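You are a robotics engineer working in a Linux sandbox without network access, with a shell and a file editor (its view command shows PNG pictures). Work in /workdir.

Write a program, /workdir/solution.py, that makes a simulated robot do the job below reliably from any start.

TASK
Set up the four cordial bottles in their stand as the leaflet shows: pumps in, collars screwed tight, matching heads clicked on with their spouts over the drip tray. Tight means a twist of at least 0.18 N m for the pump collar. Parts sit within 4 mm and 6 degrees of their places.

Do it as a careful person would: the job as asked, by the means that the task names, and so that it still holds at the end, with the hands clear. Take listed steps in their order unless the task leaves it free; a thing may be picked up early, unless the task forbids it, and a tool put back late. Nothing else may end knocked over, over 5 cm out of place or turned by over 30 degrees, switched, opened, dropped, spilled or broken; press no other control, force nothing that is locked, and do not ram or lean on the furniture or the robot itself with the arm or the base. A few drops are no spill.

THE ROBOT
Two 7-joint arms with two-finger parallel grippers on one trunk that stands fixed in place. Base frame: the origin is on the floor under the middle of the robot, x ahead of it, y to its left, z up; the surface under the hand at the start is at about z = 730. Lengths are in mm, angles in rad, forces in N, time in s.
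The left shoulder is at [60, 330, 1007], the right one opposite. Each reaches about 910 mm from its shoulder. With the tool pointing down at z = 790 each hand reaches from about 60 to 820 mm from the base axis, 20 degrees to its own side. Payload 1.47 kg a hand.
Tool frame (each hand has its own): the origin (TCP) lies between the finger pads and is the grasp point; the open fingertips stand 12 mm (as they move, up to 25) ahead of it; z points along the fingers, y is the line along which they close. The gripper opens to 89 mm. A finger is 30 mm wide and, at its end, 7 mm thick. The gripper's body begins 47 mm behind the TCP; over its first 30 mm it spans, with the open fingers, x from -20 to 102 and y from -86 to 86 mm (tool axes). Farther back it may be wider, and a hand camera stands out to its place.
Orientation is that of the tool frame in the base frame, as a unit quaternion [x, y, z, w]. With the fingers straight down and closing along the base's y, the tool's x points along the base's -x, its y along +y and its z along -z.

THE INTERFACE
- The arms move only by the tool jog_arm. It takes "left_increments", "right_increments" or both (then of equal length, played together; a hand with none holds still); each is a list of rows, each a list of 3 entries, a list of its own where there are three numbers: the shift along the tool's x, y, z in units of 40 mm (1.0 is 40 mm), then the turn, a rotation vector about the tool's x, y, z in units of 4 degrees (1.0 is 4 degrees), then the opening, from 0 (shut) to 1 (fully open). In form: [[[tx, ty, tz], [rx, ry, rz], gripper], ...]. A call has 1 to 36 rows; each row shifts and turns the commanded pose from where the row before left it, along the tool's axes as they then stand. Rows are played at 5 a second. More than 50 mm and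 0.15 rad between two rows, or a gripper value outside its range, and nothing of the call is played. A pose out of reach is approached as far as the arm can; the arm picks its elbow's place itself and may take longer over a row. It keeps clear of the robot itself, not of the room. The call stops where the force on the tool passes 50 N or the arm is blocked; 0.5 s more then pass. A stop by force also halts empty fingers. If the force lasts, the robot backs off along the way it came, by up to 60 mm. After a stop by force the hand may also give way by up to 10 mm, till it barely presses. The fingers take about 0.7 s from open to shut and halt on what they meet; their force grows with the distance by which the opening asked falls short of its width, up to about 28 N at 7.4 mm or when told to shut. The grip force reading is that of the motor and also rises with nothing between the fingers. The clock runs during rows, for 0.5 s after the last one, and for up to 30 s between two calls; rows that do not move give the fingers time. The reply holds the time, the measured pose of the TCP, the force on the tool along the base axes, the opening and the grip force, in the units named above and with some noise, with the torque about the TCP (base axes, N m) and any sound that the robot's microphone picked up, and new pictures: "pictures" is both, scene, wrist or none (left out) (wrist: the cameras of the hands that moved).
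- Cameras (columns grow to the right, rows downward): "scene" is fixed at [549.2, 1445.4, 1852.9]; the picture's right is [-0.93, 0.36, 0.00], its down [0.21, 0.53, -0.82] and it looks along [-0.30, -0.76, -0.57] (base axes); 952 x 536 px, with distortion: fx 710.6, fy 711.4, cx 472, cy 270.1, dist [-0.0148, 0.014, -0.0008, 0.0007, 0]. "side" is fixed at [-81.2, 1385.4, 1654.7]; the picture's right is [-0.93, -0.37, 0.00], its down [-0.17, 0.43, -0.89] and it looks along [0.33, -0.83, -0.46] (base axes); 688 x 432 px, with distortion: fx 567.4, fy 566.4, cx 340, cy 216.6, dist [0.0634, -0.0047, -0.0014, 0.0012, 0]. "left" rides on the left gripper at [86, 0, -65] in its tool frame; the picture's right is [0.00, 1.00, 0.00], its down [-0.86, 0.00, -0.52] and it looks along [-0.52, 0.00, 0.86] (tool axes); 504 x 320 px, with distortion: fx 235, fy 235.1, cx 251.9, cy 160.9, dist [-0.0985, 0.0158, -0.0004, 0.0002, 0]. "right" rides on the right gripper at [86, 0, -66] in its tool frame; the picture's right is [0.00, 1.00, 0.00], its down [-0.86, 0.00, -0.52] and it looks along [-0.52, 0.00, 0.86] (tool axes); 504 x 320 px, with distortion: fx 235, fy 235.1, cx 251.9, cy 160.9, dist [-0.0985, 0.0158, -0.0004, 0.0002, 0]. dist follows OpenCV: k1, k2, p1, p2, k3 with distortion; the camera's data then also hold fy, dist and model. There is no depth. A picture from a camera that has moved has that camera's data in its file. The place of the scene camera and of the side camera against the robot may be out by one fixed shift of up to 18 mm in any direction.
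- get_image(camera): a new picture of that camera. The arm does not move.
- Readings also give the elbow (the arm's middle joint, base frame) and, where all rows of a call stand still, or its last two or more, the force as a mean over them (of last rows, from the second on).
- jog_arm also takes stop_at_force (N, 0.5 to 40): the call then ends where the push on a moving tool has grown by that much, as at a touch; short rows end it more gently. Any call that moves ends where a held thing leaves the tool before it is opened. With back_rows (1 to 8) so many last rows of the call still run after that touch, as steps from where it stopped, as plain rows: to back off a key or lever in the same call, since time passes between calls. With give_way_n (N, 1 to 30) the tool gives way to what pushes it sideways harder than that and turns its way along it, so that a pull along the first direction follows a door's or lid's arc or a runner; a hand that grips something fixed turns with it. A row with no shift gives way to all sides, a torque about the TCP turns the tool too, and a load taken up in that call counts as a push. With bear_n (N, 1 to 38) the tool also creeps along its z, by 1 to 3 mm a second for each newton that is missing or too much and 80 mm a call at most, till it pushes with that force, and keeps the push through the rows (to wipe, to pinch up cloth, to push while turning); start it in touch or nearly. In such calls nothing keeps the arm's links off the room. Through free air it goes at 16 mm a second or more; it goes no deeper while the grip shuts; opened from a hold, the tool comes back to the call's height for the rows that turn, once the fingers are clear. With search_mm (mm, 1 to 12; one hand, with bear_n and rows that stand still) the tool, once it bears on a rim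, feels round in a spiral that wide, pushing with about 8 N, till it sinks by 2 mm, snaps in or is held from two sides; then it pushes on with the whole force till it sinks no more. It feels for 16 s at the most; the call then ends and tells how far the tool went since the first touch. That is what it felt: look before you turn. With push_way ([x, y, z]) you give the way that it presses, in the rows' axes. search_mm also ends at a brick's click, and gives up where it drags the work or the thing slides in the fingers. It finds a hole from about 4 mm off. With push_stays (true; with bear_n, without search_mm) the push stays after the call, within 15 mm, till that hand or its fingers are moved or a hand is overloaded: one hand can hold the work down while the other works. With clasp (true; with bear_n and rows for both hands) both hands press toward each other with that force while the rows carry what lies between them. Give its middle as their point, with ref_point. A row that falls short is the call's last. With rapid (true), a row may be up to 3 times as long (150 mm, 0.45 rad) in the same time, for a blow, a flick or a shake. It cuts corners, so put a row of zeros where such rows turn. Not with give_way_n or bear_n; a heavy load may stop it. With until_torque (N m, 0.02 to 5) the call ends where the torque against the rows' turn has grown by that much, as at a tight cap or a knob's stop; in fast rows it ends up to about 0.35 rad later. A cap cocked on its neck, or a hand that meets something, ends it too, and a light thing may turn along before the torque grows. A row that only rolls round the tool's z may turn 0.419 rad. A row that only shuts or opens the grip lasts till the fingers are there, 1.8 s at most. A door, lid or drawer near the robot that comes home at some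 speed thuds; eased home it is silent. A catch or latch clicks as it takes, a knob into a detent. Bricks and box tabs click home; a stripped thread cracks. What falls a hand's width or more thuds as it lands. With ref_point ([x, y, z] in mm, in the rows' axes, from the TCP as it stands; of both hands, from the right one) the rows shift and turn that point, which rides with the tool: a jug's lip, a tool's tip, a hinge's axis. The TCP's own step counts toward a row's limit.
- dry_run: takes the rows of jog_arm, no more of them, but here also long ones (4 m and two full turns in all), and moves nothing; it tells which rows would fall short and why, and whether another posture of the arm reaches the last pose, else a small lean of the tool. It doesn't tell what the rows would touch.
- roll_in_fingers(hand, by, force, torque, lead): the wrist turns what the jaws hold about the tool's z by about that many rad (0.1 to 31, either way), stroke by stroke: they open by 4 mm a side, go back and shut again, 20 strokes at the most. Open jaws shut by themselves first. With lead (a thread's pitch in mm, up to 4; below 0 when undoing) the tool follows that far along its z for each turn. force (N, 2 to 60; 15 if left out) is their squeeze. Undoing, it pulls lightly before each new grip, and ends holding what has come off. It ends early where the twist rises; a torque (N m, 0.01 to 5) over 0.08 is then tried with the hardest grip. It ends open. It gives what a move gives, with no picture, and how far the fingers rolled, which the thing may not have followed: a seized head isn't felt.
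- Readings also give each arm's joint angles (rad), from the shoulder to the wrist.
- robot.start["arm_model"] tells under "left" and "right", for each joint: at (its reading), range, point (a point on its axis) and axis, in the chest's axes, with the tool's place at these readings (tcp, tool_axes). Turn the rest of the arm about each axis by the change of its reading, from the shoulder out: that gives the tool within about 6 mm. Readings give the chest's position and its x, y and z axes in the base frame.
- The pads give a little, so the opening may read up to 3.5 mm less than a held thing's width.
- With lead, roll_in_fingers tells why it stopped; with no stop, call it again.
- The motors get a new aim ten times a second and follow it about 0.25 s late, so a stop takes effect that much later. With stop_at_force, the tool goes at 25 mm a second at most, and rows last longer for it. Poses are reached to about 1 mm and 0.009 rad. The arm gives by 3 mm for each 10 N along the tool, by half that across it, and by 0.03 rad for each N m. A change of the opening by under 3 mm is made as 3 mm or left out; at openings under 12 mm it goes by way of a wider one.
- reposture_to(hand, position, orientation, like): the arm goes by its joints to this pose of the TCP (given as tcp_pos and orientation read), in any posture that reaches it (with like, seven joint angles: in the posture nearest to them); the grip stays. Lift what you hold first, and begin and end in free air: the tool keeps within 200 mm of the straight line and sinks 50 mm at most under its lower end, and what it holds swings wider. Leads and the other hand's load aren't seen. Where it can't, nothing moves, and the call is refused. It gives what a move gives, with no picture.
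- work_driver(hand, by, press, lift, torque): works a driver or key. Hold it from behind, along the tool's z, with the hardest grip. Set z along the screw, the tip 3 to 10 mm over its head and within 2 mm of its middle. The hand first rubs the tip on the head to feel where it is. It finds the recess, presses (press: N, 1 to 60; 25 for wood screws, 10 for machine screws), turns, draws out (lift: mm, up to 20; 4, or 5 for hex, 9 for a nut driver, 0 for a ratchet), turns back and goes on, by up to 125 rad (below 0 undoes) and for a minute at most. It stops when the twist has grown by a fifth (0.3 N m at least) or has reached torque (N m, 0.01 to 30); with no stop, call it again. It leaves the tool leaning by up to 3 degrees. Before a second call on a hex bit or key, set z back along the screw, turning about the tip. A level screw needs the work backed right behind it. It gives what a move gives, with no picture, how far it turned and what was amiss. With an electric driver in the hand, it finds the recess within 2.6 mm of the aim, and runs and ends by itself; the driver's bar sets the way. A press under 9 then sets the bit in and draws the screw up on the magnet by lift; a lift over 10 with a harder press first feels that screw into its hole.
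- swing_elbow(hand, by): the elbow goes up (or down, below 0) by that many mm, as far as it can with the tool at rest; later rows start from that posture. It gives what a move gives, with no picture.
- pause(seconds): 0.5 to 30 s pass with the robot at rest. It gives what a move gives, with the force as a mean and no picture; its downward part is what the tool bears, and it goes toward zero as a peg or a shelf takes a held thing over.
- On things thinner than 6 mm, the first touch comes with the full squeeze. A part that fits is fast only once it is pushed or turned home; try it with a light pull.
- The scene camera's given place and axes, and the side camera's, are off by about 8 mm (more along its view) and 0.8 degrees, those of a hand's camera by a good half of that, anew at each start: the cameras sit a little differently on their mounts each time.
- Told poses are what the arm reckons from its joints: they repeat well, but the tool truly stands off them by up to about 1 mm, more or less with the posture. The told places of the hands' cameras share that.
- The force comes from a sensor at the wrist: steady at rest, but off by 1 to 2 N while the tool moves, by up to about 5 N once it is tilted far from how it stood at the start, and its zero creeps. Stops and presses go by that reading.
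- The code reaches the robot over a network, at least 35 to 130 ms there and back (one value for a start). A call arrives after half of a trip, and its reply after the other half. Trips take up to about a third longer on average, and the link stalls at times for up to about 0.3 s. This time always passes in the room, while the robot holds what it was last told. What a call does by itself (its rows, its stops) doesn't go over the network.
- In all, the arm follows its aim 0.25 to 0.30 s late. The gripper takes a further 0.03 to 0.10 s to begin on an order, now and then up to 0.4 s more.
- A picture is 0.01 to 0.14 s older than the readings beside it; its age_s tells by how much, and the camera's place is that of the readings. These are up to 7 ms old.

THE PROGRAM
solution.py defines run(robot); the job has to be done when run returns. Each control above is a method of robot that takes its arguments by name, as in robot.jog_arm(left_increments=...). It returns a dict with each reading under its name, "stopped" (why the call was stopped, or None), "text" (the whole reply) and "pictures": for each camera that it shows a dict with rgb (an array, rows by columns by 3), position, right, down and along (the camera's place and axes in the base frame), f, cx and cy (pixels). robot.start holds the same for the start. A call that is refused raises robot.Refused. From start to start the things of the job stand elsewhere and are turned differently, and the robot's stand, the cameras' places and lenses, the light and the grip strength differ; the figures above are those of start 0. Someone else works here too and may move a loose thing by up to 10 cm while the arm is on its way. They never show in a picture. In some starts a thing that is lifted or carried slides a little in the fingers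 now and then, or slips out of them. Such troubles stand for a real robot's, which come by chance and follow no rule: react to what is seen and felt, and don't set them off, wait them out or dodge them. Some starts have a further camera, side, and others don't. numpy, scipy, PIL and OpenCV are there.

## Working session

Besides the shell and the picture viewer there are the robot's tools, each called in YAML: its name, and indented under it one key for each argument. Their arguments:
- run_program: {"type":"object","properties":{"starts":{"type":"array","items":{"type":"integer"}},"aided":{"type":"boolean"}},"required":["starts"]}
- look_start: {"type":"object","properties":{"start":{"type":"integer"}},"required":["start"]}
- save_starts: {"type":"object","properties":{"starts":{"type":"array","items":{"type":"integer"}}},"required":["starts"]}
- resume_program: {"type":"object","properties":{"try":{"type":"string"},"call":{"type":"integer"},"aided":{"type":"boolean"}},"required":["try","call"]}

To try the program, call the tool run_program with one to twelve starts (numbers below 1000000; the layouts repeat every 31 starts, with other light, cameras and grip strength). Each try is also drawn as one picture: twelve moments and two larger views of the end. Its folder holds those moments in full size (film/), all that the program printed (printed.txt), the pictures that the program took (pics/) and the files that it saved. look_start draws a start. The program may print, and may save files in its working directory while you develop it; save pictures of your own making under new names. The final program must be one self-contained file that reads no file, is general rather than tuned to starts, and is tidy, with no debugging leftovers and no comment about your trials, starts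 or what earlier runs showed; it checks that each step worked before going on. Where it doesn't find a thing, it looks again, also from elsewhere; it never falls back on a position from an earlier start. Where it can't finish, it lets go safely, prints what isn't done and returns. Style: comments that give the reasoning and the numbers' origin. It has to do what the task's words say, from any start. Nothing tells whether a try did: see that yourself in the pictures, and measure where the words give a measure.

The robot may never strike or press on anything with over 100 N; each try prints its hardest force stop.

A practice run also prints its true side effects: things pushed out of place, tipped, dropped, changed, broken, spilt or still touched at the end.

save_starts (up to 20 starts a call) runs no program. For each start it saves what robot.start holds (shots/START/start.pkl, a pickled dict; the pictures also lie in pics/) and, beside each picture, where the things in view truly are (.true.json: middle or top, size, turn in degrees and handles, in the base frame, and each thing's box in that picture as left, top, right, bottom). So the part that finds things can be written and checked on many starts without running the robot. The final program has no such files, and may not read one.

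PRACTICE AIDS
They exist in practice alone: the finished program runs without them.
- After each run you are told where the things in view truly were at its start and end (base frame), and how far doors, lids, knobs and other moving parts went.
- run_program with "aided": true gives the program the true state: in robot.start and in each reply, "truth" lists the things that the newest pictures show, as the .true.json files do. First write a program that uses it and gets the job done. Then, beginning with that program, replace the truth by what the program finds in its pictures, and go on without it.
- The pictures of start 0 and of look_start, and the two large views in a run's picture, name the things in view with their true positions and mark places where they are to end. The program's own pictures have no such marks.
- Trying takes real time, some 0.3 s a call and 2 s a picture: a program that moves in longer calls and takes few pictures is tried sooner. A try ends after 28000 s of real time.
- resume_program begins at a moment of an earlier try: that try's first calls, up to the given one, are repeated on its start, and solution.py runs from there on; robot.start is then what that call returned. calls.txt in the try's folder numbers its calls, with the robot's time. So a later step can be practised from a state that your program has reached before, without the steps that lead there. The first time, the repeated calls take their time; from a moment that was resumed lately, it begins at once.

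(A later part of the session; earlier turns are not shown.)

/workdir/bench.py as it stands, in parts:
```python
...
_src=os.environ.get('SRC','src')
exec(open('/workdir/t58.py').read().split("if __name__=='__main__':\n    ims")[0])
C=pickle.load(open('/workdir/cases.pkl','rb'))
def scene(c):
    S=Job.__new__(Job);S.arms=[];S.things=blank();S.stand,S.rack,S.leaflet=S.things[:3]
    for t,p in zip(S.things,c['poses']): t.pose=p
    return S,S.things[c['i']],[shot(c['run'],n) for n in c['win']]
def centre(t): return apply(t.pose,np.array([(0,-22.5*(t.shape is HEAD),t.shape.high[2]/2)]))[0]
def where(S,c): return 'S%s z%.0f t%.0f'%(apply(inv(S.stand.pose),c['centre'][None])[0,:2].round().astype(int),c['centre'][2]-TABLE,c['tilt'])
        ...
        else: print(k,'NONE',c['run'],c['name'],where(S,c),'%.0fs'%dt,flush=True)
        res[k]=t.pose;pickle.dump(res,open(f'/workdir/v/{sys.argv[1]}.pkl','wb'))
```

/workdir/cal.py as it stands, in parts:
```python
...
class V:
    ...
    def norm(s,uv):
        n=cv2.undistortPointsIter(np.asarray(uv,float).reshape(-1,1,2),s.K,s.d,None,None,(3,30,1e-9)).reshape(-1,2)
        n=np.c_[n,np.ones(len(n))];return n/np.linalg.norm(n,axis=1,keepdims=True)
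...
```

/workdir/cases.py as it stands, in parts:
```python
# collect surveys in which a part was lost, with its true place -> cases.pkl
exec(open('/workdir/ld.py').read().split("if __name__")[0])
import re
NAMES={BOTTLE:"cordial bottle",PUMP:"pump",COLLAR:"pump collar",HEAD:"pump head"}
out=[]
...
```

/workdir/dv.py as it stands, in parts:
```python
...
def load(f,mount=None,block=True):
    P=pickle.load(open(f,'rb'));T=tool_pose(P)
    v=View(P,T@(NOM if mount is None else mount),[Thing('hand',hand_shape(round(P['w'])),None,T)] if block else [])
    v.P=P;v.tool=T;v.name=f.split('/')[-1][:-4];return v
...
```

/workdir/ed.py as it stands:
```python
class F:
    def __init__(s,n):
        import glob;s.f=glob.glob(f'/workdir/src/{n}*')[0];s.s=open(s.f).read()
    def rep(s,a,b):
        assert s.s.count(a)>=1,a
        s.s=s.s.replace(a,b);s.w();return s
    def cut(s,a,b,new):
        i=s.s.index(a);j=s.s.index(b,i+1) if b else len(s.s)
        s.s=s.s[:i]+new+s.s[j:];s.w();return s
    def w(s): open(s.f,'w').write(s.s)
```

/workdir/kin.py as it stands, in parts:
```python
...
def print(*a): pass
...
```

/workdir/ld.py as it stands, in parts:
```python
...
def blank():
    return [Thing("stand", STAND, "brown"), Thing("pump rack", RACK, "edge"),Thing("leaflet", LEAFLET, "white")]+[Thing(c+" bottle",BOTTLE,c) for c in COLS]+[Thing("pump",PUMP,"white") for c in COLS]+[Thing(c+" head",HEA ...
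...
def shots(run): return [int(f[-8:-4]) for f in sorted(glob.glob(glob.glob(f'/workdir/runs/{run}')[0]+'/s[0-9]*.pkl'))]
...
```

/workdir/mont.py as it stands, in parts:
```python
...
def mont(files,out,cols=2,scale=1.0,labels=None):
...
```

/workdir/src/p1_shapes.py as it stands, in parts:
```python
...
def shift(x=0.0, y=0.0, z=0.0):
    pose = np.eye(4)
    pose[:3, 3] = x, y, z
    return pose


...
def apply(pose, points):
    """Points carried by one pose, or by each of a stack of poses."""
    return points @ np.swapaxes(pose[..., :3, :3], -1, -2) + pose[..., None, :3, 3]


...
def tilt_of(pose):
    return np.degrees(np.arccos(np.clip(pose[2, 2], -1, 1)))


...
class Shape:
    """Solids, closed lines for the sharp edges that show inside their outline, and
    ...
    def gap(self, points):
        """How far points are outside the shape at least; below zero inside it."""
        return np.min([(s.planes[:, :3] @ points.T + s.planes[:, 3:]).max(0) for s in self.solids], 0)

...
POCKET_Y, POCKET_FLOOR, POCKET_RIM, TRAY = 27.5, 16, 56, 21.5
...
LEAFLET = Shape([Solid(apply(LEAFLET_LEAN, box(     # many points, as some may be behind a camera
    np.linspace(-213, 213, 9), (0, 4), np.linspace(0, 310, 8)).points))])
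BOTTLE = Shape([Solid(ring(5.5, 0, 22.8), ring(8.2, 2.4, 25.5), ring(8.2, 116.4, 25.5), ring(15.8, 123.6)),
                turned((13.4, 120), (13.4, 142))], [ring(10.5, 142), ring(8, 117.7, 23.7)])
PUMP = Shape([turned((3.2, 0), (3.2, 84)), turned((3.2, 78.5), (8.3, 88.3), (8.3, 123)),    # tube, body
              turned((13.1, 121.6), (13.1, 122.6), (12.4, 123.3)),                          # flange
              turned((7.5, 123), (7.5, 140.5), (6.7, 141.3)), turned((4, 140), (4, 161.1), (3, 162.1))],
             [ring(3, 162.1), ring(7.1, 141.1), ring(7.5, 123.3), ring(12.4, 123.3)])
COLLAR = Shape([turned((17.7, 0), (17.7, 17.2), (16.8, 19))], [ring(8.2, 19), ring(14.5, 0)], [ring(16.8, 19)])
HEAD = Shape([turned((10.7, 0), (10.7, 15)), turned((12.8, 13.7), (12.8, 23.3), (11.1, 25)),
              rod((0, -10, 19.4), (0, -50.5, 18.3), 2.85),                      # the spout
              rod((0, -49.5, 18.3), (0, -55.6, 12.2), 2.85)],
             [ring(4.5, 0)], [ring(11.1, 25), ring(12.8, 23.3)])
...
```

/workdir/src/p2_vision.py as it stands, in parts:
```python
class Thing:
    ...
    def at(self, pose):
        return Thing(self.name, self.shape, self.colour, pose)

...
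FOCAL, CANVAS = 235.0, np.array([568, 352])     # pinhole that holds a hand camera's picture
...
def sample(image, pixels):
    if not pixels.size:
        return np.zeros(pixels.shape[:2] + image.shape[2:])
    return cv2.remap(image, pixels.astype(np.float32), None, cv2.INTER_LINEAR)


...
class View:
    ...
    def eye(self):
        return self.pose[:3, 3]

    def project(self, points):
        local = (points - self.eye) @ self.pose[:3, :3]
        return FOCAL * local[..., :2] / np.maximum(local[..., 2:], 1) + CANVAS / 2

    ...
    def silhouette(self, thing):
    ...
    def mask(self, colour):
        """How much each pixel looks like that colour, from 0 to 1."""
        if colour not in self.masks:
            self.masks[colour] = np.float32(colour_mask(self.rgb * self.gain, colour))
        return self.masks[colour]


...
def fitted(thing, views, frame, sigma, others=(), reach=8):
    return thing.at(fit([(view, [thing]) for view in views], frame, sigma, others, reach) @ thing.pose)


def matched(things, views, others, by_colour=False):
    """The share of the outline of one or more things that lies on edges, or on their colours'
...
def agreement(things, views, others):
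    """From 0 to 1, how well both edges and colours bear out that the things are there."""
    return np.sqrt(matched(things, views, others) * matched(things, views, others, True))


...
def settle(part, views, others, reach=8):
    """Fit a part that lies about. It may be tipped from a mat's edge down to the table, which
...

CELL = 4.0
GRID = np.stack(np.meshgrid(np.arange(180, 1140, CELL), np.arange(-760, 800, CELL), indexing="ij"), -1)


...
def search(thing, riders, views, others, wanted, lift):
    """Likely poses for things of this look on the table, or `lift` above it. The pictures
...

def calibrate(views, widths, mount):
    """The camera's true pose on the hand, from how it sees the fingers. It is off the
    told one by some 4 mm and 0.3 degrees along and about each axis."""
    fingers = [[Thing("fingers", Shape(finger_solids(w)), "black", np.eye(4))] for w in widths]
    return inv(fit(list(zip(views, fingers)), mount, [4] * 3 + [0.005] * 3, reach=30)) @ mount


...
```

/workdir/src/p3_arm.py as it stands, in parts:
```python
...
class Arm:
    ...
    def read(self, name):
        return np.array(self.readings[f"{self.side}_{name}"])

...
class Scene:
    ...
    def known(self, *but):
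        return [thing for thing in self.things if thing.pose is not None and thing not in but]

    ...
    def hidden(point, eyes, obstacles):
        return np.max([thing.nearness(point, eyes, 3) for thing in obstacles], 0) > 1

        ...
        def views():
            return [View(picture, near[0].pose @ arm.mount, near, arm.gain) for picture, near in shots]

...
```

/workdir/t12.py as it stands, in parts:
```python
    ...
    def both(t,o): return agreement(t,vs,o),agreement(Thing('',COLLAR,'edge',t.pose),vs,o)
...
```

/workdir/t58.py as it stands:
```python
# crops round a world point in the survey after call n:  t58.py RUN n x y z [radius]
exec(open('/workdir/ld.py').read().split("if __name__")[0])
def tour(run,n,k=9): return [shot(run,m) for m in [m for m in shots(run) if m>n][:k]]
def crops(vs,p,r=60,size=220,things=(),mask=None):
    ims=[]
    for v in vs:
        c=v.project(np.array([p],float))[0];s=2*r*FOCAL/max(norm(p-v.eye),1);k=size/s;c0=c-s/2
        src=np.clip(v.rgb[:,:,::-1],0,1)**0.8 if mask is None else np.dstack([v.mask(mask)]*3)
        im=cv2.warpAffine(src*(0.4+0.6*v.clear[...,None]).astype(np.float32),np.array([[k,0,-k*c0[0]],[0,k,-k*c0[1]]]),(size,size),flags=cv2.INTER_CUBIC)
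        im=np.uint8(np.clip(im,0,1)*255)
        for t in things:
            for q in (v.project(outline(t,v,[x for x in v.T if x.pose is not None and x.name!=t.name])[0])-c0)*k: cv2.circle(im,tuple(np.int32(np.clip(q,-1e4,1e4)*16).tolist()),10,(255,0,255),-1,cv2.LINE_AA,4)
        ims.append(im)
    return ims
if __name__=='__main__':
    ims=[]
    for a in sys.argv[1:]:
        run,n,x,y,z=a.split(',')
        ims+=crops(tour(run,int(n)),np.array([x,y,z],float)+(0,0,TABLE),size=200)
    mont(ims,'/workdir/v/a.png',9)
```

View /workdir/v/a.png

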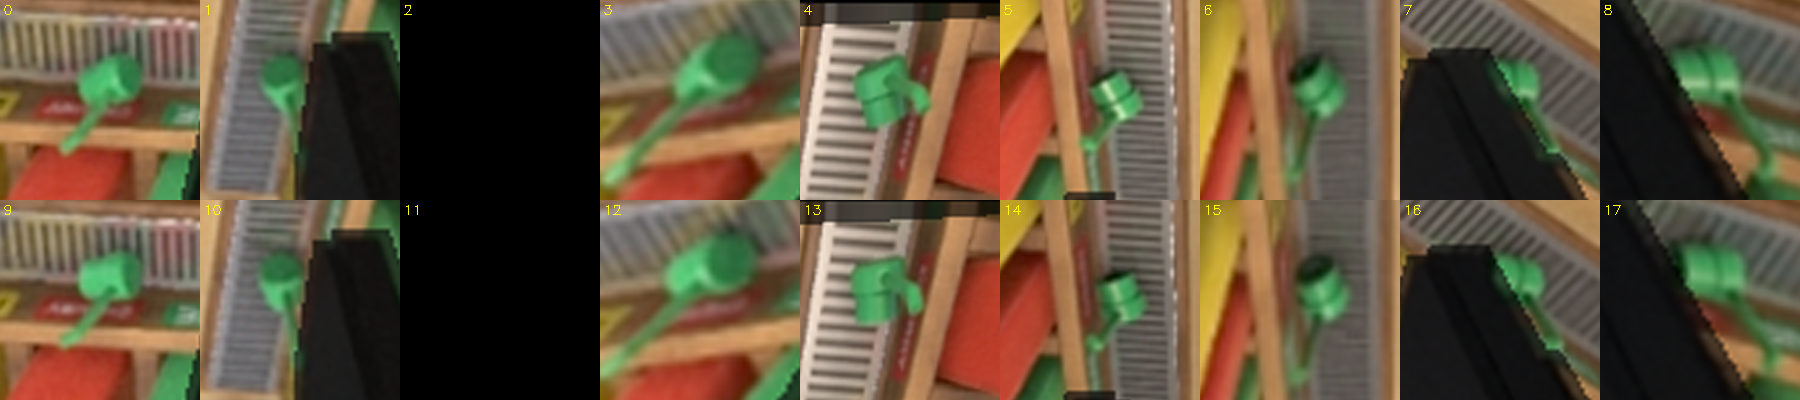

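```bash
cd /workdir && cat > addcase.py <<'E'
exec(open('/workdir/ld.py').read().split("if __name__")[0])
C=pickle.load(open('cases.pkl','rb'))[:144]
def add(run,lo,hi,i,name,near):
    ns=shots(run);win=[k for k in ns if lo<k<=hi];nxt=[k for k in ns if k>hi][0]
    L=lambda k: pickle.load(open(f'runs/{run}/s{k:04d}.pkl','rb'))
    poses=list(L(nxt)['things']);poses[i]=None
    t=min((t for k in win for t in L(k)['truth'] or [] if t['name']==name),key=lambda t:norm(np.subtract(t['centre'],near)))
    C.append(dict(run=run,win=win,i=i,poses=poses,centre=np.array(t['centre']),tilt=t['tilt'],yaw=t['yaw'],name=blank()[i].name));print(len(C)-1,t)
add('052_start312',0,27,4,'cordial bottle',(477,165,780))
add('052_start312',32,61,4,'cordial bottle',(477,165,780))
add('053_start313',0,27,12,'pump head',(600,-44,785))
add('053_start313',74,104,12,'pump head',(600,-44,785))
add('053_start313',114,144,12,'pump head',(600,-44,785))
pickle.dump(C,open('cases.pkl','wb'))
E
python3 addcase.py
cat > t59.py <<'E'
exec(open('/workdir/bench.py').read().split("if __name__=='__main__':\n    res")[0])
ims=[]
for k in [int(a) for a in sys.argv[2:]]:
    c=C[k];S,t,views=scene(c)
    sc=[(-sample(v.clear,v.project(c['centre'][None])[None])[0,0].astype(float)+S.hidden(v.eye,c['centre'][None],S.known())[0]+norm(v.eye-c['centre'])/3000,i) for i,v in enumerate(views)]
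    vs=[views[i] for _,i in sorted(sc)[:5]]
    p=pickle.load(open(f'v/{sys.argv[1]}.pkl','rb')).get(k)
    r=max(t.radius*1.1,45)
    row=crops(vs,c['centre'],r,190,[t.at(p)] if p is not None else [])+crops(vs,c['centre'],r,190,mask=t.colour)
    cv2.putText(row[0],'#%d'%k,(3,40),0,0.7,(0,0,255),2)
    ims+=row
mont(ims,'/workdir/v/a.png',10)
E
python3 t59.py base 7 24 26 79 81 117 118 133
```

```text
144 {'name': 'cordial bottle', 'centre': [489.0, 166.0, 778.0], 'size': [52.0, 52.0, 142.0], 'yaw': 169.0, 'tilt': 70, 'foot_top_z': [729.0, 827.0]}
145 {'name': 'cordial bottle', 'centre': [489.0, 166.0, 778.0], 'size': [52.0, 52.0, 142.0], 'yaw': 169.0, 'tilt': 70, 'foot_top_z': [729.0, 827.0]}
146 {'name': 'pump head', 'centre': [591.0, -43.0, 787.0], 'size': [26.0, 71.0, 25.0], 'yaw': 24.0, 'tilt': 83, 'foot_top_z': [750.0, 824.0]}
147 {'name': 'pump head', 'centre': [601.0, -44.0, 785.0], 'size': [26.0, 71.0, 25.0], 'yaw': 7.0, 'tilt': 80, 'foot_top_z': [746.0, 824.0]}
148 {'name': 'pump head', 'centre': [601.0, -44.0, 785.0], 'size': [26.0, 71.0, 25.0], 'yaw': 3.0, 'tilt': 80, 'foot_top_z': [746.0, 824.0]}
```

View /workdir/v/a.png

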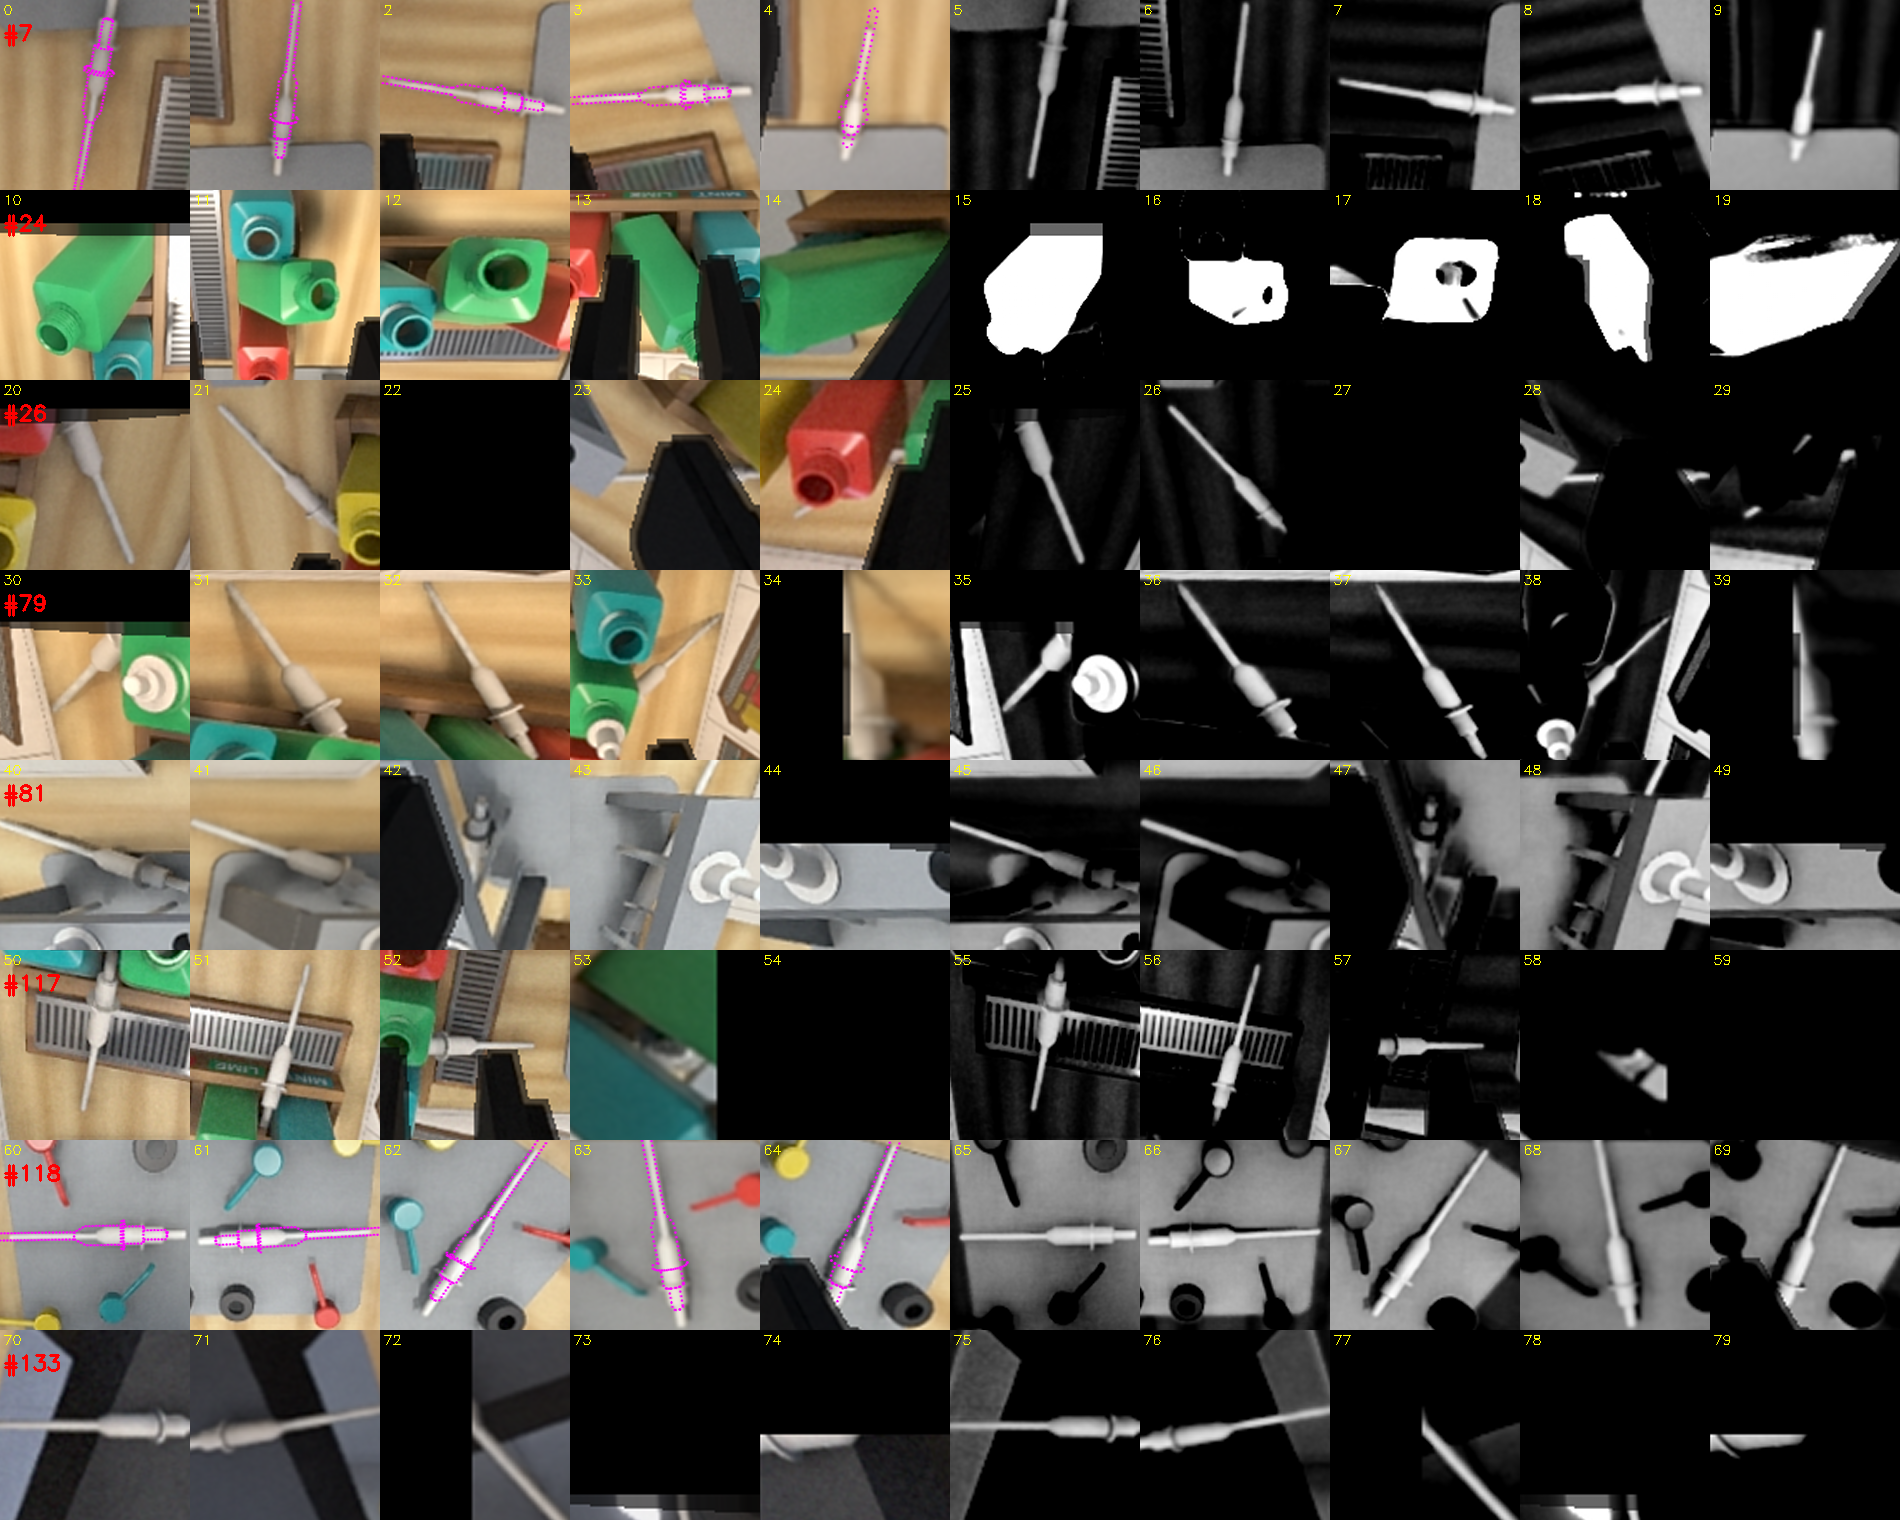

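```bash
cd /workdir && cat > t60.py <<'E'
exec(open('/workdir/bench.py').read().split("if __name__=='__main__':\n    res")[0])
@functools.lru_cache(None)
def bristles(shape):
    points = np.random.default_rng(0).uniform(shape.low - 6, shape.high + 6, (9000, 3))
    points = points[abs(shape.gap(points) - 3.5) < 1][:120]
    normals = np.stack([shape.gap(points + step) - shape.gap(points - step) for step in 3 * np.eye(3)], 1)
    normals /= norm(normals)[:, None]
    return np.float32([points - 5.5 * normals, points])

def tumbled(thing, starts, views, others, info=None):
    inner, outer = bristles(thing.shape)
    core = inner.mean(0); both=np.float32(np.vstack([inner,outer])-core)
    alike=[o for o in others if o.colour==thing.colour or o.shape is LEAFLET]
    depths = []
    for view in views:
        d=np.where(view.clear, view.depth(others), 0)
        for o in alike: d[view.silhouette(o)>0]=0
        depths.append(np.float32(d))
    n=len(inner)
    def contrast(R, c):
        total, count = 0, 30
        for view, depth in zip(views, depths):
            Rv=view.pose[:3,:3]
            M=np.float32(Rv.T@R); t=np.float32((c-view.eye)@Rv)
            local=(M.reshape(-1,3)@both.T).reshape(len(R),3,-1)+t[:,:,None]
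            z=FOCAL/np.maximum(local[:,2],1)
            u,v=local[:,0]*z+np.float32(CANVAS[0]/2),local[:,1]*z+np.float32(CANVAS[1]/2)
            far=np.sqrt((local**2).sum(1))
            m=cv2.remap(view.mask(thing.colour),u,v,cv2.INTER_LINEAR)
            seen=cv2.remap(depth,u,v,cv2.INTER_NEAREST)>far-6
            w=np.maximum(1-abs(far[:,:n]-far[:,n:])/2.2,0)*seen[:,:n]*seen[:,n:]
            total=total+(w*(m[:,:n]-m[:,n:])).sum(1);count=count+w.sum(1)
        return total/count
    rng=np.random.default_rng(0)
    starts=np.array(starts)
    N=12000
    pick=rng.integers(len(starts),size=N)
    R=Rotation.random(N,rng=rng).as_matrix(); keep=rng.random(N)<0.3
    R[keep]=starts[pick][keep,:3,:3]
    c=apply(starts,core[None])[pick,0]+rng.normal(0,thing.radius/7,(N,3))
    s=np.concatenate([contrast(R[i:i+1000],c[i:i+1000]) for i in range(0,N,1000)])
    for k,spread in zip((2000,1500,1000,1000,800,600,400,300,200,150,100,100),np.geomspace(1,0.2,12)):
        best=np.argsort(-s)[:k];R,c,s=R[best],c[best],s[best]
        for _ in range(max(2,1500//k)):
            sc=rng.uniform(0.2,1.2,(k,1))*spread
            R2=Rotation.from_rotvec(rng.normal(0,1,(k,3))*sc*min(12/thing.radius,.5)).as_matrix()@R@Rotation.from_rotvec(rng.normal(0,1,(k,1))*sc*(0,0,.3)).as_matrix()
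            c2=c+rng.normal(0,4,(k,3))*sc+R[:,:,2]*rng.normal(0,thing.radius/8,(k,1))*sc
            s2=contrast(R2,c2);b=s2>s
            R[b],c[b],s[b]=R2[b],c2[b],s2[b]
    tried=[]
    for i in np.argsort(-s):
        pose=np.eye(4);pose[:3,:3]=R[i];pose[:3,3]=c[i]-R[i]@core
        marks=apply(pose,np.array([(0,0,0),(0,0,thing.shape.high[2]),(0,-40*(thing.shape is HEAD),0)]))
        if len(tried)<5 and all(norm(marks-m).max()>10 for m in tried):
            tried.append(marks);yield s[i],pose
if __name__=='__main__':
  res={}
  for k in [int(a) for a in sys.argv[1:]]:
    c=C[k];S,t,views=scene(c);others=S.known(t);t0=time.process_time()
    starts=[s for lift in (0,TRAY-3,POCKET_RIM-3,120) for s in search(t,[],views,others,4 if t.shape is COLLAR else 1,lift)]
    t1=time.process_time()
    print(k,c['name'],where(S,c),'seeds',len(starts),'nearest %.0f'%min(norm(centre(t.at(s))-c['centre']) for s in starts))
    out=list(tumbled(t,starts,views,others));t2=time.process_time();best=0
    for s,p in out:
        g=t.at(p)
        for px in (4,2): g=fitted(g,views,shift(*g.middle),(8,8,8,.15,.15,.15),others,px)
        a=agreement(g,views,others)
        if a>best: best=a;res[k]=g.pose
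        print('    s %.2f err %.0f %.0f -> err %.1f %.0f agr %.2f m %.2f'%(s,norm(centre(t.at(p))-c['centre']),tilt_of(p)-c['tilt'],norm(centre(g)-c['centre']),tilt_of(g.pose)-c['tilt'],a,matched(g,views,others)))
    print('    time %.0f %.0f %.0f'%(t1-t0,t2-t1,time.process_time()-t2),flush=True)
  pickle.dump(res,open('v/t60.pkl','wb'))
E
(python3 t60.py 7 24 26 79 81 117 118 > o1.txt 2>&1 &) ; python3 t60.py 144 146 147 102 103 116 120 134 140 > o2.txt 2>&1; cat o1.txt o2.txt
```

```text
7 pump S[-113 -118] z9 t85 seeds 28 nearest 27
    s 0.33 err 4 1 -> err 2.5 2 agr 0.55 m 0.49
    s 0.29 err 15 0 -> err 18.0 -2 agr 0.39 m 0.37
    s 0.28 err 11 -8 -> err 2.1 1 agr 0.55 m 0.50
    s 0.26 err 10 10 -> err 1.2 6 agr 0.54 m 0.50
    s 0.26 err 14 -2 -> err 2.2 1 agr 0.55 m 0.50
    time 4 1 1
24 green bottle S[-48  49] z118 t33 seeds 32 nearest 21
    s 0.42 err 22 101 -> err 23.7 101 agr 0.18 m 0.24
    s 0.40 err 19 13 -> err 14.9 9 agr 0.21 m 0.22
    s 0.40 err 3 -7 -> err 0.9 -0 agr 0.54 m 0.55
    s 0.39 err 24 7 -> err 17.1 3 agr 0.27 m 0.32
    s 0.38 err 7 2 -> err 0.9 -0 agr 0.54 m 0.55
    time 9 2 1
26 pump S[ 67 125] z9 t85 seeds 28 nearest 20
    s 0.28 err 283 -74 -> err 281.8 -74 agr 0.16 m 0.23
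    s 0.25 err 5 0 -> err 1.2 -0 agr 0.50 m 0.48
    s 0.24 err 264 -72 -> err 265.2 -74 agr 0.19 m 0.26
    s 0.24 err 280 94 -> err 280.5 93 agr 0.13 m 0.18
    s 0.23 err 4 -6 -> err 1.3 -1 agr 0.50 m 0.48
    time 4 1 1
79 pump S[-33  98] z45 t58 seeds 28 nearest 41
    s 0.30 err 18 7 -> err 21.9 4 agr 0.32 m 0.31
    s 0.25 err 63 79 -> err 64.0 76 agr 0.10 m 0.17
    s 0.24 err 30 36 -> err 26.9 33 agr 0.22 m 0.22
    s 0.24 err 251 -50 -> err 251.3 -51 agr 0.15 m 0.22
    s 0.24 err 23 33 -> err 19.1 30 agr 0.24 m 0.24
    time 5 2 1
81 pump S[-202  159] z13 t82 seeds 28 nearest 49
    s 0.31 err 327 -66 -> err 326.9 -66 agr 0.21 m 0.24
    s 0.31 err 305 -70 -> err 306.3 -72 agr 0.21 m 0.23
    s 0.30 err 282 -69 -> err 281.3 -70 agr 0.23 m 0.25
    s 0.29 err 309 -75 -> err 311.3 -74 agr 0.23 m 0.24
    s 0.29 err 293 -69 -> err 293.6 -70 agr 0.23 m 0.25
    time 5 2 1
117 pump S[-77 -47] z45 t58 seeds 28 nearest 40
    s 0.32 err 327 89 -> err 326.7 88 agr 0.15 m 0.13
    s 0.29 err 327 -19 -> err 328.1 -20 agr 0.14 m 0.16
    s 0.27 err 287 113 -> err 287.0 113 agr 0.15 m 0.20
    s 0.26 err 281 -53 -> err 281.8 -53 agr 0.16 m 0.22
    s 0.25 err 194 -44 -> err 192.9 -45 agr 0.25 m 0.31
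    time 4 1 1
118 pump S[  6 241] z15 t85 seeds 28 nearest 24
    s 0.18 err 378 93 -> err 371.3 94 agr 0.12 m 0.13
    s 0.18 err 307 -83 -> err 305.2 -83 agr 0.21 m 0.24
    s 0.18 err 223 49 -> err 223.9 47 agr 0.26 m 0.25
    s 0.17 err 330 82 -> err 327.9 83 agr 0.12 m 0.18
    s 0.17 err 302 -70 -> err 298.8 -69 agr 0.21 m 0.26
    time 4 1 1
144 green bottle S[ 36 -71] z48 t70 seeds 31 nearest 2
    s 0.57 err 5 5 -> err 0.7 -1 agr 0.62 m 0.70
    s 0.53 err 23 40 -> err 23.2 40 agr 0.51 m 0.61
    s 0.52 err 11 11 -> err 0.7 -1 agr 0.62 m 0.70
    s 0.51 err 19 28 -> err 23.2 40 agr 0.51 m 0.61
    s 0.50 err 20 23 -> err 23.2 40 agr 0.51 m 0.60
    time 7 1 1
146 green head S[ 26 -27] z57 t83 seeds 64 nearest 17
    s 0.62 err 41 35 -> err 43.0 31 agr 0.41 m 0.41
    s 0.61 err 39 33 -> err 42.4 27 agr 0.41 m 0.41
    s 0.59 err 38 22 -> err 38.7 15 agr 0.27 m 0.36
    s 0.59 err 42 31 -> err 42.9 31 agr 0.43 m 0.42
    s 0.59 err 18 80 -> err 22.8 73 agr 0.39 m 0.37
    time 4 1 1
147 green head S[ 26 -18] z55 t80 seeds 64 nearest 20
    s 0.62 err 32 -29 -> err 37.9 -6 agr 0.50 m 0.49
    s 0.61 err 16 -29 -> err 18.6 -37 agr 0.40 m 0.42
    s 0.61 err 41 -25 -> err 42.9 -21 agr 0.39 m 0.42
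    s 0.61 err 35 24 -> err 34.6 34 agr 0.25 m 0.34
    s 0.61 err 38 -28 -> err 41.6 -14 agr 0.44 m 0.43
    time 3 1 1
102 collar S[-43 -40] z31 t0 seeds 52 nearest 9
    s 0.38 err 357 56 -> err 360.2 57 agr 0.08 m 0.17
    s 0.38 err 435 49 -> err 435.2 52 agr 0.13 m 0.13
    s 0.37 err 364 55 -> err 362.3 59 agr 0.08 m 0.16
    s 0.37 err 399 126 -> err 394.6 126 agr 0.12 m 0.14
    s 0.36 err 426 87 -> err 432.0 90 agr 0.16 m 0.29
    time 3 1 0
103 red head S[220   7] z24 t81 seeds 64 nearest 7
    s 0.55 err 2 -4 -> err 2.4 0 agr 0.58 m 0.60
    s 0.53 err 3 -50 -> err 2.8 -14 agr 0.55 m 0.57
    s 0.52 err 24 -41 -> err 24.7 -27 agr 0.37 m 0.37
    s 0.52 err 4 54 -> err 6.3 56 agr 0.35 m 0.37
    s 0.51 err 23 -3 -> err 23.3 1 agr 0.45 m 0.49
    time 3 1 1
116 collar S[-75  33] z143 t62 seeds 52 nearest 4
    s 0.51 err 6 -12 -> err 5.8 -4 agr 0.29 m 0.32
    s 0.50 err 5 78 -> err 5.8 76 agr 0.29 m 0.33
    s 0.48 err 1 -0 -> err 1.3 -1 agr 0.50 m 0.58
    s 0.47 err 1 63 -> err 1.4 57 agr 0.49 m 0.53
    s 0.45 err 10 0 -> err 7.5 5 agr 0.28 m 0.31
    time 4 2 1
120 collar S[-32  34] z159 t41 seeds 50 nearest 153
    s 0.43 err 176 -2 -> err 174.3 2 agr 0.13 m 0.15
    s 0.41 err 526 89 -> err 534.3 88 agr 0.14 m 0.16
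    s 0.39 err 527 47 -> err 532.4 48 agr 0.16 m 0.28
    s 0.38 err 486 -0 -> err 481.9 -0 agr 0.11 m 0.11
    s 0.38 err 444 4 -> err 445.5 6 agr 0.11 m 0.11
    time 3 2 1
134 collar S[-15 -46] z31 t0 seeds 52 nearest 196
    s 0.59 err 340 124 -> err 343.8 120 agr 0.13 m 0.12
    s 0.58 err 359 126 -> err 354.7 122 agr 0.10 m 0.11
    s 0.57 err 341 54 -> err 343.1 56 agr 0.15 m 0.13
    s 0.57 err 344 53 -> err 344.6 57 agr 0.14 m 0.13
    s 0.57 err 346 44 -> err 349.5 46 agr 0.13 m 0.13
    time 3 1 1
140 collar S[ 17 -32] z31 t0 seeds 52 nearest 10
    s 0.47 err 310 38 -> err 313.1 41 agr 0.07 m 0.08
    s 0.46 err 311 122 -> err 313.2 128 agr 0.07 m 0.08
    s 0.45 err 305 42 -> err 308.8 43 agr 0.07 m 0.07
    s 0.45 err 375 44 -> err 375.4 44 agr 0.13 m 0.13
    s 0.45 err 367 132 -> err 368.7 132 agr 0.13 m 0.11
    time 4 2 1
```

```bash
cd /workdir && cat > e2.py <<'E'
from ed import F
F('p2').rep('''def calibrate(views, widths, mount):''','''@functools.lru_cache(None)
def bristles(shape):
    """Points 2 under a shape's surface, as many on each of its solids, then points 3.5 over it at the same places."""
    points = np.random.default_rng(0).uniform(shape.low - 6, shape.high + 6, (20000, 3))
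    points = points[abs(shape.gap(points) - 3.5) < 1]
    nearest = np.argmin([Shape([solid]).gap(points) for solid in shape.solids], 0)
    points = np.vstack([points[nearest == number][:100 // len(shape.solids)] for number in range(len(shape.solids))])
    normals = np.stack([shape.gap(points + step) - shape.gap(points - step) for step in 3 * np.eye(3)], 1)
    return np.vstack([points - 5.5 * normals / norm(normals)[:, None], points])


def contrast(part, turns, places, sights):
    """For many poses, how much more of the part's colour there is just inside its outline than just outside.
    The outline runs where both ends of a bristle are equally far from the camera."""
    total, count = 0, 25
    for view, depth in sights:
        local = np.float32(view.pose[:3, :3].T @ turns) @ np.float32(bristles(part.shape).T) \\
            + np.float32((places - view.eye) @ view.pose[:3, :3])[..., None]
        far = np.sqrt((local ** 2).sum(1))
        pixels = np.dstack([FOCAL * local[:, i] / local[:, 2].clip(1) + int(CANVAS[i] / 2) for i in (0, 1)])
        colour, seen = sample(view.mask(part.colour), pixels), sample(depth, pixels) > far - 6
        inside, outside = np.split(np.arange(far.shape[1]), 2)
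        weight = (1 - abs(far[:, inside] - far[:, outside]) / 2.2).clip(0) * seen[:, inside] * seen[:, outside]
        total, count = total + (weight * (colour[:, inside] - colour[:, outside])).sum(1), count + weight.sum(1)
    return total / count


def tumbled(part, sights):
    """Likely poses for a part that has fallen about there and may lean on things any way up. Poses
    at random are jostled, each keeps what makes it better, and the worse ones drop out by and by."""
    random, core = np.random.default_rng(0), np.array([0, 0, CORE[part.shape]])
    turns = Rotation.from_quat(random.normal(size=(1500, 4))).as_matrix()
    turns[:300] = part.pose[:3, :3]
    centres = apply(part.pose, core[None]) + random.normal(0, 6 + part.radius / 12, (1500, 3))
    scores = contrast(part, turns, centres - turns @ core, sights)
    for count, spread in zip(np.geomspace(400, 30, 30).astype(int), np.geomspace(1, 0.25, 30)):
        best = np.argsort(-scores)[:count]
        turns, centres, scores = turns[best], centres[best], scores[best]
        steps = random.normal(size=(count, 6)) * spread * random.uniform(0.2, 1.2, (count, 1))
        steps *= np.r_[4, 4, 4 + part.radius / 8, np.full(3, 12 / part.radius)]
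        steps[::5] = random.normal(size=steps[::5].shape) * (0, 0, 0, 0, 0, 2)      # a leap about its axis
        steps[1::10, 3:] = random.normal(size=steps[1::10, 3:].shape) * 2           # or about any
        new_turns = turns @ Rotation.from_rotvec(steps[:, 3:]).as_matrix()
        new_centres = centres + (turns @ steps[:, :3, None])[..., 0]
        new_scores = contrast(part, new_turns, new_centres - new_turns @ core, sights)
        better = new_scores > scores
        turns[better], centres[better], scores[better] = new_turns[better], new_centres[better], new_scores[better]
    poses, ends = [], np.array([(0, 0, 0), (0, -50 * (part.shape is HEAD), part.shape.high[2])])
    for number in np.argsort(-scores):
        pose = shift(*centres[number] - turns[number] @ core)
        pose[:3, :3] = turns[number]
        if all(norm(apply(pose - other, ends)).max() > 12 for other in poses) and scores[number] > 0.1:
            poses.append(pose)
    return poses[:4]


def unexplained(thing, views, others):
    """Each view with the depth up to which it could show the thing. Things of its colour hide what is before them."""
    for view in views:
        alike = [view.silhouette(other) for other in others if other.colour == thing.colour or other.shape is LEAFLET]
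        yield view, view.depth(others) * view.clear * (sum(alike) == 0)


def calibrate(views, widths, mount):''').rep('''CELL = 4.0
''','''CELL = 4.0
CORE = {BOTTLE: 60, PUMP: 110, COLLAR: 9.5, HEAD: 13}       # how far up its axis a part's bulk is
''')
E
python3 e2.py
cat > t61.py <<'E'
exec(open('/workdir/bench.py').read().split("if __name__=='__main__':\n    res")[0])
res={}
for k in [int(a) for a in sys.argv[1:]]:
    c=C[k];S,t,views=scene(c);others=S.known(t);t0=time.process_time()
    starts=[s for lift in (0,TRAY-3,POCKET_RIM-3) for s in search(t,[],views,others,4 if t.shape is COLLAR else 1,lift)]
    starts+=[S.stand.pose@shift(x,y,z) for x in range(-140,141,35) for y,z in ((-40,TRAY),(POCKET_Y,140))]
    starts=sorted(starts,key=lambda s:norm(centre(t.at(s))-c['centre']))[:3]
    t1=time.process_time();sights=list(unexplained(t,views,others));t2=time.process_time()
    print(k,c['name'],where(S,c));best=0
    for s in starts:
        t3=time.process_time();out=tumbled(t.at(s),sights);t4=time.process_time();line='  seed %.0f:'%norm(centre(t.at(s))-c['centre'])
        for p in out:
            g=settle(t.at(p),views,others,4);a=agreement(g,views,others)
            if a>best: best=a;res[k]=g.pose
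            line+=' | %.0f/%.0f a%.2f m%.2f'%(norm(centre(g)-c['centre']),tilt_of(g.pose)-c['tilt'],a,matched(g,views,others))
        print(line,' t %.1f %.1f %.1f'%(t2-t1,t4-t3,time.process_time()-t4),flush=True)
pickle.dump(res,open('v/t61.pkl','wb'))
E
(python3 t61.py 7 24 26 79 81 117 118 119 47 > o1.txt 2>&1 &) ; python3 t61.py 144 146 147 148 102 103 116 120 134 140 > o2.txt 2>&1; sleep 3; cat o1.txt o2.txt
```

```text
7 pump S[-113 -118] z9 t85
  seed 27: | 2/1 a0.56 m0.51 | 19/-2 a0.39 m0.36 | 19/2 a0.39 m0.36 | 50/41 a0.16 m0.18  t 0.2 0.2 0.8
  seed 36: | 19/-1 a0.39 m0.36 | 62/-17 a0.20 m0.20 | 2/2 a0.56 m0.51 | 20/9 a0.34 m0.32  t 0.2 0.2 0.8
  seed 58: | 40/38 a0.23 m0.22 | 41/38 a0.20 m0.21 | 65/6 a0.34 m0.32 | 66/8 a0.34 m0.33  t 0.2 0.2 0.8
24 green bottle S[-48  49] z118 t33
  seed 21: | 4/-5 a0.37 m0.36 | 19/113 a0.42 m0.47 | 1/-0 a0.54 m0.55 | 16/-13 a0.24 m0.29  t 0.2 0.3 1.0
  seed 23: | 36/102 a0.12 m0.21 | 1/-0 a0.54 m0.55 | 2/-4 a0.41 m0.39 | 5/110 a0.18 m0.22  t 0.2 0.3 0.9
  seed 27: | 1/-0 a0.54 m0.55 | 23/21 a0.09 m0.19 | 33/106 a0.18 m0.21 | 3/-4 a0.22 m0.24  t 0.2 0.3 1.0
26 pump S[ 67 125] z9 t85
  seed 20: | 3/-1 a0.43 m0.39 | 16/3 a0.40 m0.36 | 20/-2 a0.29 m0.27 | 6/-3 a0.37 m0.35  t 0.2 0.2 0.9
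  seed 35: | 54/28 a0.15 m0.20 | 62/47 a0.11 m0.15 | 73/65 a0.11 m0.16 | 55/19 a0.27 m0.26  t 0.2 0.2 0.9
  seed 42: | 71/62 a0.14 m0.19 | 53/44 a0.16 m0.18 | 38/31 a0.25 m0.25 | 28/22 a0.25 m0.26  t 0.2 0.2 0.9
79 pump S[-33  98] z45 t58
  seed 41: | 66/81 a0.21 m0.25 | 18/27 a0.24 m0.26 | 49/71 a0.15 m0.18 | 7/12 a0.29 m0.29  t 0.3 0.3 1.5
  seed 60: | 119/31 a0.19 m0.21 | 98/74 a0.17 m0.17 | 100/46 a0.19 m0.20 | 75/43 a0.15 m0.18  t 0.3 0.3 1.3
  seed 63: | 86/83 a0.20 m0.23 | 20/4 a0.31 m0.31 | 81/100 a0.15 m0.22 | 69/75 a0.21 m0.23  t 0.3 0.3 1.5
81 pump S[-202  159] z13 t82
  seed 49: | 60/-3 a0.11 m0.19 | 52/48 a0.08 m0.12 | 49/-4 a0.20 m0.22 | 62/-28 a0.18 m0.20  t 0.2 0.3 1.3
  seed 61: | 58/54 a0.21 m0.22 | 74/62 a0.20 m0.21 | 1/1 a0.53 m0.50 | 3/2 a0.46 m0.43  t 0.2 0.3 1.4
  seed 63: | 61/68 a0.13 m0.19 | 81/-49 a0.19 m0.25 | 56/63 a0.14 m0.17 | 69/81 a0.13 m0.21  t 0.2 0.3 1.3
117 pump S[-77 -47] z45 t58
  seed 40: | 30/-29 a0.30 m0.34 | 72/98 a0.23 m0.25 | 39/89 a0.39 m0.39 | 30/-31 a0.27 m0.30  t 0.2 0.2 0.9
  seed 58: | 75/-33 a0.20 m0.24 | 146/84 a0.20 m0.22 | 42/-50 a0.25 m0.29 | 97/-44 a0.26 m0.32  t 0.2 0.2 0.8
  seed 64: | 68/-10 a0.22 m0.27 | 51/-44 a0.26 m0.29 | 37/-48 a0.26 m0.28 | 67/-58 a0.20 m0.25  t 0.2 0.2 0.9
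118 pump S[  6 241] z15 t85
  seed 24: | 1/0 a0.54 m0.48 | 5/1 a0.47 m0.43 | 5/1 a0.47 m0.43 | 20/1 a0.34 m0.31  t 0.2 0.2 1.0
  seed 70: | 81/44 a0.12 m0.15 | 72/9 a0.09 m0.09 | 73/3 a0.10 m0.10 | 73/-2 a0.10 m0.10  t 0.2 0.2 0.9
  seed 73: | 85/17 a0.27 m0.24 | 84/8 a0.30 m0.27 | 84/14 a0.27 m0.24 | 102/12 a0.22 m0.20  t 0.2 0.2 1.0
119 pump S[ 15 245] z15 t85
  seed 22: | 6/0 a0.48 m0.45 | 6/0 a0.48 m0.45 | 17/2 a0.32 m0.29 | 18/-0 a0.34 m0.31  t 0.2 0.2 1.0
  seed 49: | 17/-0 a0.36 m0.33 | 17/8 a0.29 m0.26 | 17/6 a0.37 m0.33 | 20/18 a0.27 m0.25  t 0.2 0.2 0.9
  seed 67: | 84/18 a0.26 m0.23 | 83/5 a0.30 m0.27 | 2/6 a0.49 m0.44 | 63/24 a0.28 m0.25  t 0.2 0.2 1.0
144 green bottle S[ 36 -71] z48 t70
  seed 2: | 3/35 a0.36 m0.38 | 8/4 a0.16 m0.24 | 3/34 a0.37 m0.37 | 4/0 a0.22 m0.26  t 0.2 0.2 0.6
  seed 12: | 1/-1 a0.62 m0.70 | 11/11 a0.43 m0.48 | 0/-0 a0.62 m0.70 | 2/1 a0.56 m0.59  t 0.2 0.2 0.6
  seed 20: | 10/31 a0.21 m0.28 | 7/6 a0.23 m0.25 | 14/13 a0.21 m0.23 | 9/9 a0.21 m0.23  t 0.2 0.2 0.6
146 green head S[ 26 -27] z57 t83
  seed 17: | 19/54 a0.30 m0.34 | 37/74 a0.33 m0.36 | 31/68 a0.21 m0.34 | 22/77 a0.31 m0.35  t 0.2 0.2 0.8
  seed 19: | 22/38 a0.33 m0.37 | 11/-39 a0.15 m0.33 | 20/52 a0.22 m0.31 | 12/34 a0.16 m0.31  t 0.2 0.2 0.8
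  seed 20: | 23/-2 a0.36 m0.38 | 32/-52 a0.41 m0.41 | 33/75 a0.33 m0.34 | 41/61 a0.30 m0.34  t 0.2 0.2 0.8
147 green head S[ 26 -18] z55 t80
  seed 20: | 9/-30 a0.28 m0.31 | 36/43 a0.25 m0.34 | 34/-23 a0.26 m0.33 | 20/44 a0.30 m0.36  t 0.2 0.2 0.8
  seed 26: | 41/20 a0.24 m0.30 | 16/-36 a0.36 m0.40 | 39/-6 a0.26 m0.36 | 15/72 a0.31 m0.35  t 0.2 0.2 0.8
  seed 27: | 24/-36 a0.40 m0.43 | 31/-2 a0.28 m0.39 | 25/-62 a0.38 m0.39 | 11/72 a0.35 m0.37  t 0.2 0.2 0.8
148 green head S[ 26 -17] z55 t80
  seed 21: | 7/-12 a0.35 m0.35 | 36/55 a0.31 m0.34 | 39/65 a0.36 m0.38 | 37/62 a0.38 m0.38  t 0.2 0.2 0.8
  seed 25: | 25/60 a0.43 m0.41 | 20/-26 a0.40 m0.41 | 23/74 a0.41 m0.37 | 46/-49 a0.28 m0.34  t 0.2 0.2 0.8
  seed 26: | 23/63 a0.43 m0.40 | 4/-7 a0.45 m0.43 | 43/-12 a0.27 m0.35 | 21/34 a0.42 m0.41  t 0.2 0.2 0.8
102 collar S[-43 -40] z31 t0
  seed 8: | 10/72 a0.24 m0.35 | 0/159 a0.36 m0.42 | 4/119 a0.32 m0.41 | 13/133 a0.24 m0.32  t 0.2 0.2 0.5
  seed 9: | 7/116 a0.31 m0.40 | 4/35 a0.27 m0.35 | 5/144 a0.26 m0.36 | 24/121 a0.27 m0.43  t 0.2 0.2 0.5
  seed 27: | 14/66 a0.26 m0.37 | 2/0 a0.40 m0.54 | 1/124 a0.32 m0.39 | 1/60 a0.30 m0.37  t 0.2 0.2 0.5
103 red head S[220   7] z24 t81
  seed 7: | 8/0 a0.38 m0.43 | 6/37 a0.37 m0.39 | 8/1 a0.38 m0.43 | 47/-50 a0.19 m0.24  t 0.2 0.2 0.7
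  seed 9: | 3/55 a0.34 m0.33 | 3/68 a0.42 m0.43 | 7/-8 a0.43 m0.47 | 4/-60 a0.35 m0.36  t 0.2 0.2 0.7
  seed 9: | 3/38 a0.46 m0.47 | 6/-9 a0.44 m0.48 | 3/69 a0.42 m0.43 | 4/-60 a0.41 m0.41  t 0.2 0.2 0.7
116 collar S[-75  33] z143 t62
  seed 9: | 7/68 a0.30 m0.36 | 4/-8 a0.30 m0.33 | 10/65 a0.26 m0.36 | 7/-9 a0.26 m0.29  t 0.2 0.3 0.7
  seed 31: | 5/60 a0.33 m0.39 | 3/-44 a0.34 m0.39 | 4/48 a0.26 m0.32 | 11/55 a0.25 m0.30  t 0.2 0.3 0.7
  seed 40: | 2/39 a0.37 m0.38 | 1/38 a0.27 m0.31 | 3/97 a0.34 m0.39 | 15/12 a0.10 m0.23  t 0.2 0.3 0.7
120 collar S[-32  34] z159 t41
  seed 12: | 3/98 a0.26 m0.30 | 4/-1 a0.25 m0.28 | 6/38 a0.23 m0.30 | 1/1 a0.47 m0.57  t 0.2 0.3 0.8
  seed 34: | 6/5 a0.25 m0.29 | 11/57 a0.14 m0.25 | 8/27 a0.23 m0.32 | 14/44 a0.18 m0.30  t 0.2 0.3 0.8
  seed 40: | 7/4 a0.19 m0.28 | 2/51 a0.28 m0.30 | 6/72 a0.22 m0.27 | 8/99 a0.22 m0.27  t 0.2 0.3 0.8
134 collar S[-15 -46] z31 t0
  seed 16: | 17/113 a0.16 m0.25 | 3/147 a0.28 m0.38 | 1/22 a0.27 m0.40 | 11/61 a0.23 m0.34  t 0.2 0.3 0.7
  seed 21: | 3/148 a0.29 m0.38 | 1/146 a0.26 m0.40 | 1/18 a0.27 m0.42 | 2/34 a0.25 m0.38  t 0.2 0.3 0.7
  seed 50: | 56/134 a0.11 m0.26 | 50/123 a0.20 m0.37 | 54/129 a0.18 m0.36 | 63/50 a0.17 m0.32  t 0.2 0.3 0.7
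140 collar S[ 17 -32] z31 t0
  seed 10: | 12/50 a0.15 m0.24 | 11/56 a0.17 m0.26 | 1/123 a0.29 m0.38 | 14/37 a0.14 m0.21  t 0.2 0.3 0.7
  seed 19: | 1/123 a0.29 m0.38 | 1/59 a0.31 m0.36 | 1/122 a0.28 m0.36 | 7/83 a0.21 m0.28  t 0.2 0.3 0.8
  seed 19: | 11/57 a0.20 m0.26 | 19/96 a0.16 m0.23 | 9/119 a0.24 m0.31 | 3/51 a0.25 m0.34  t 0.2 0.3 0.8
```

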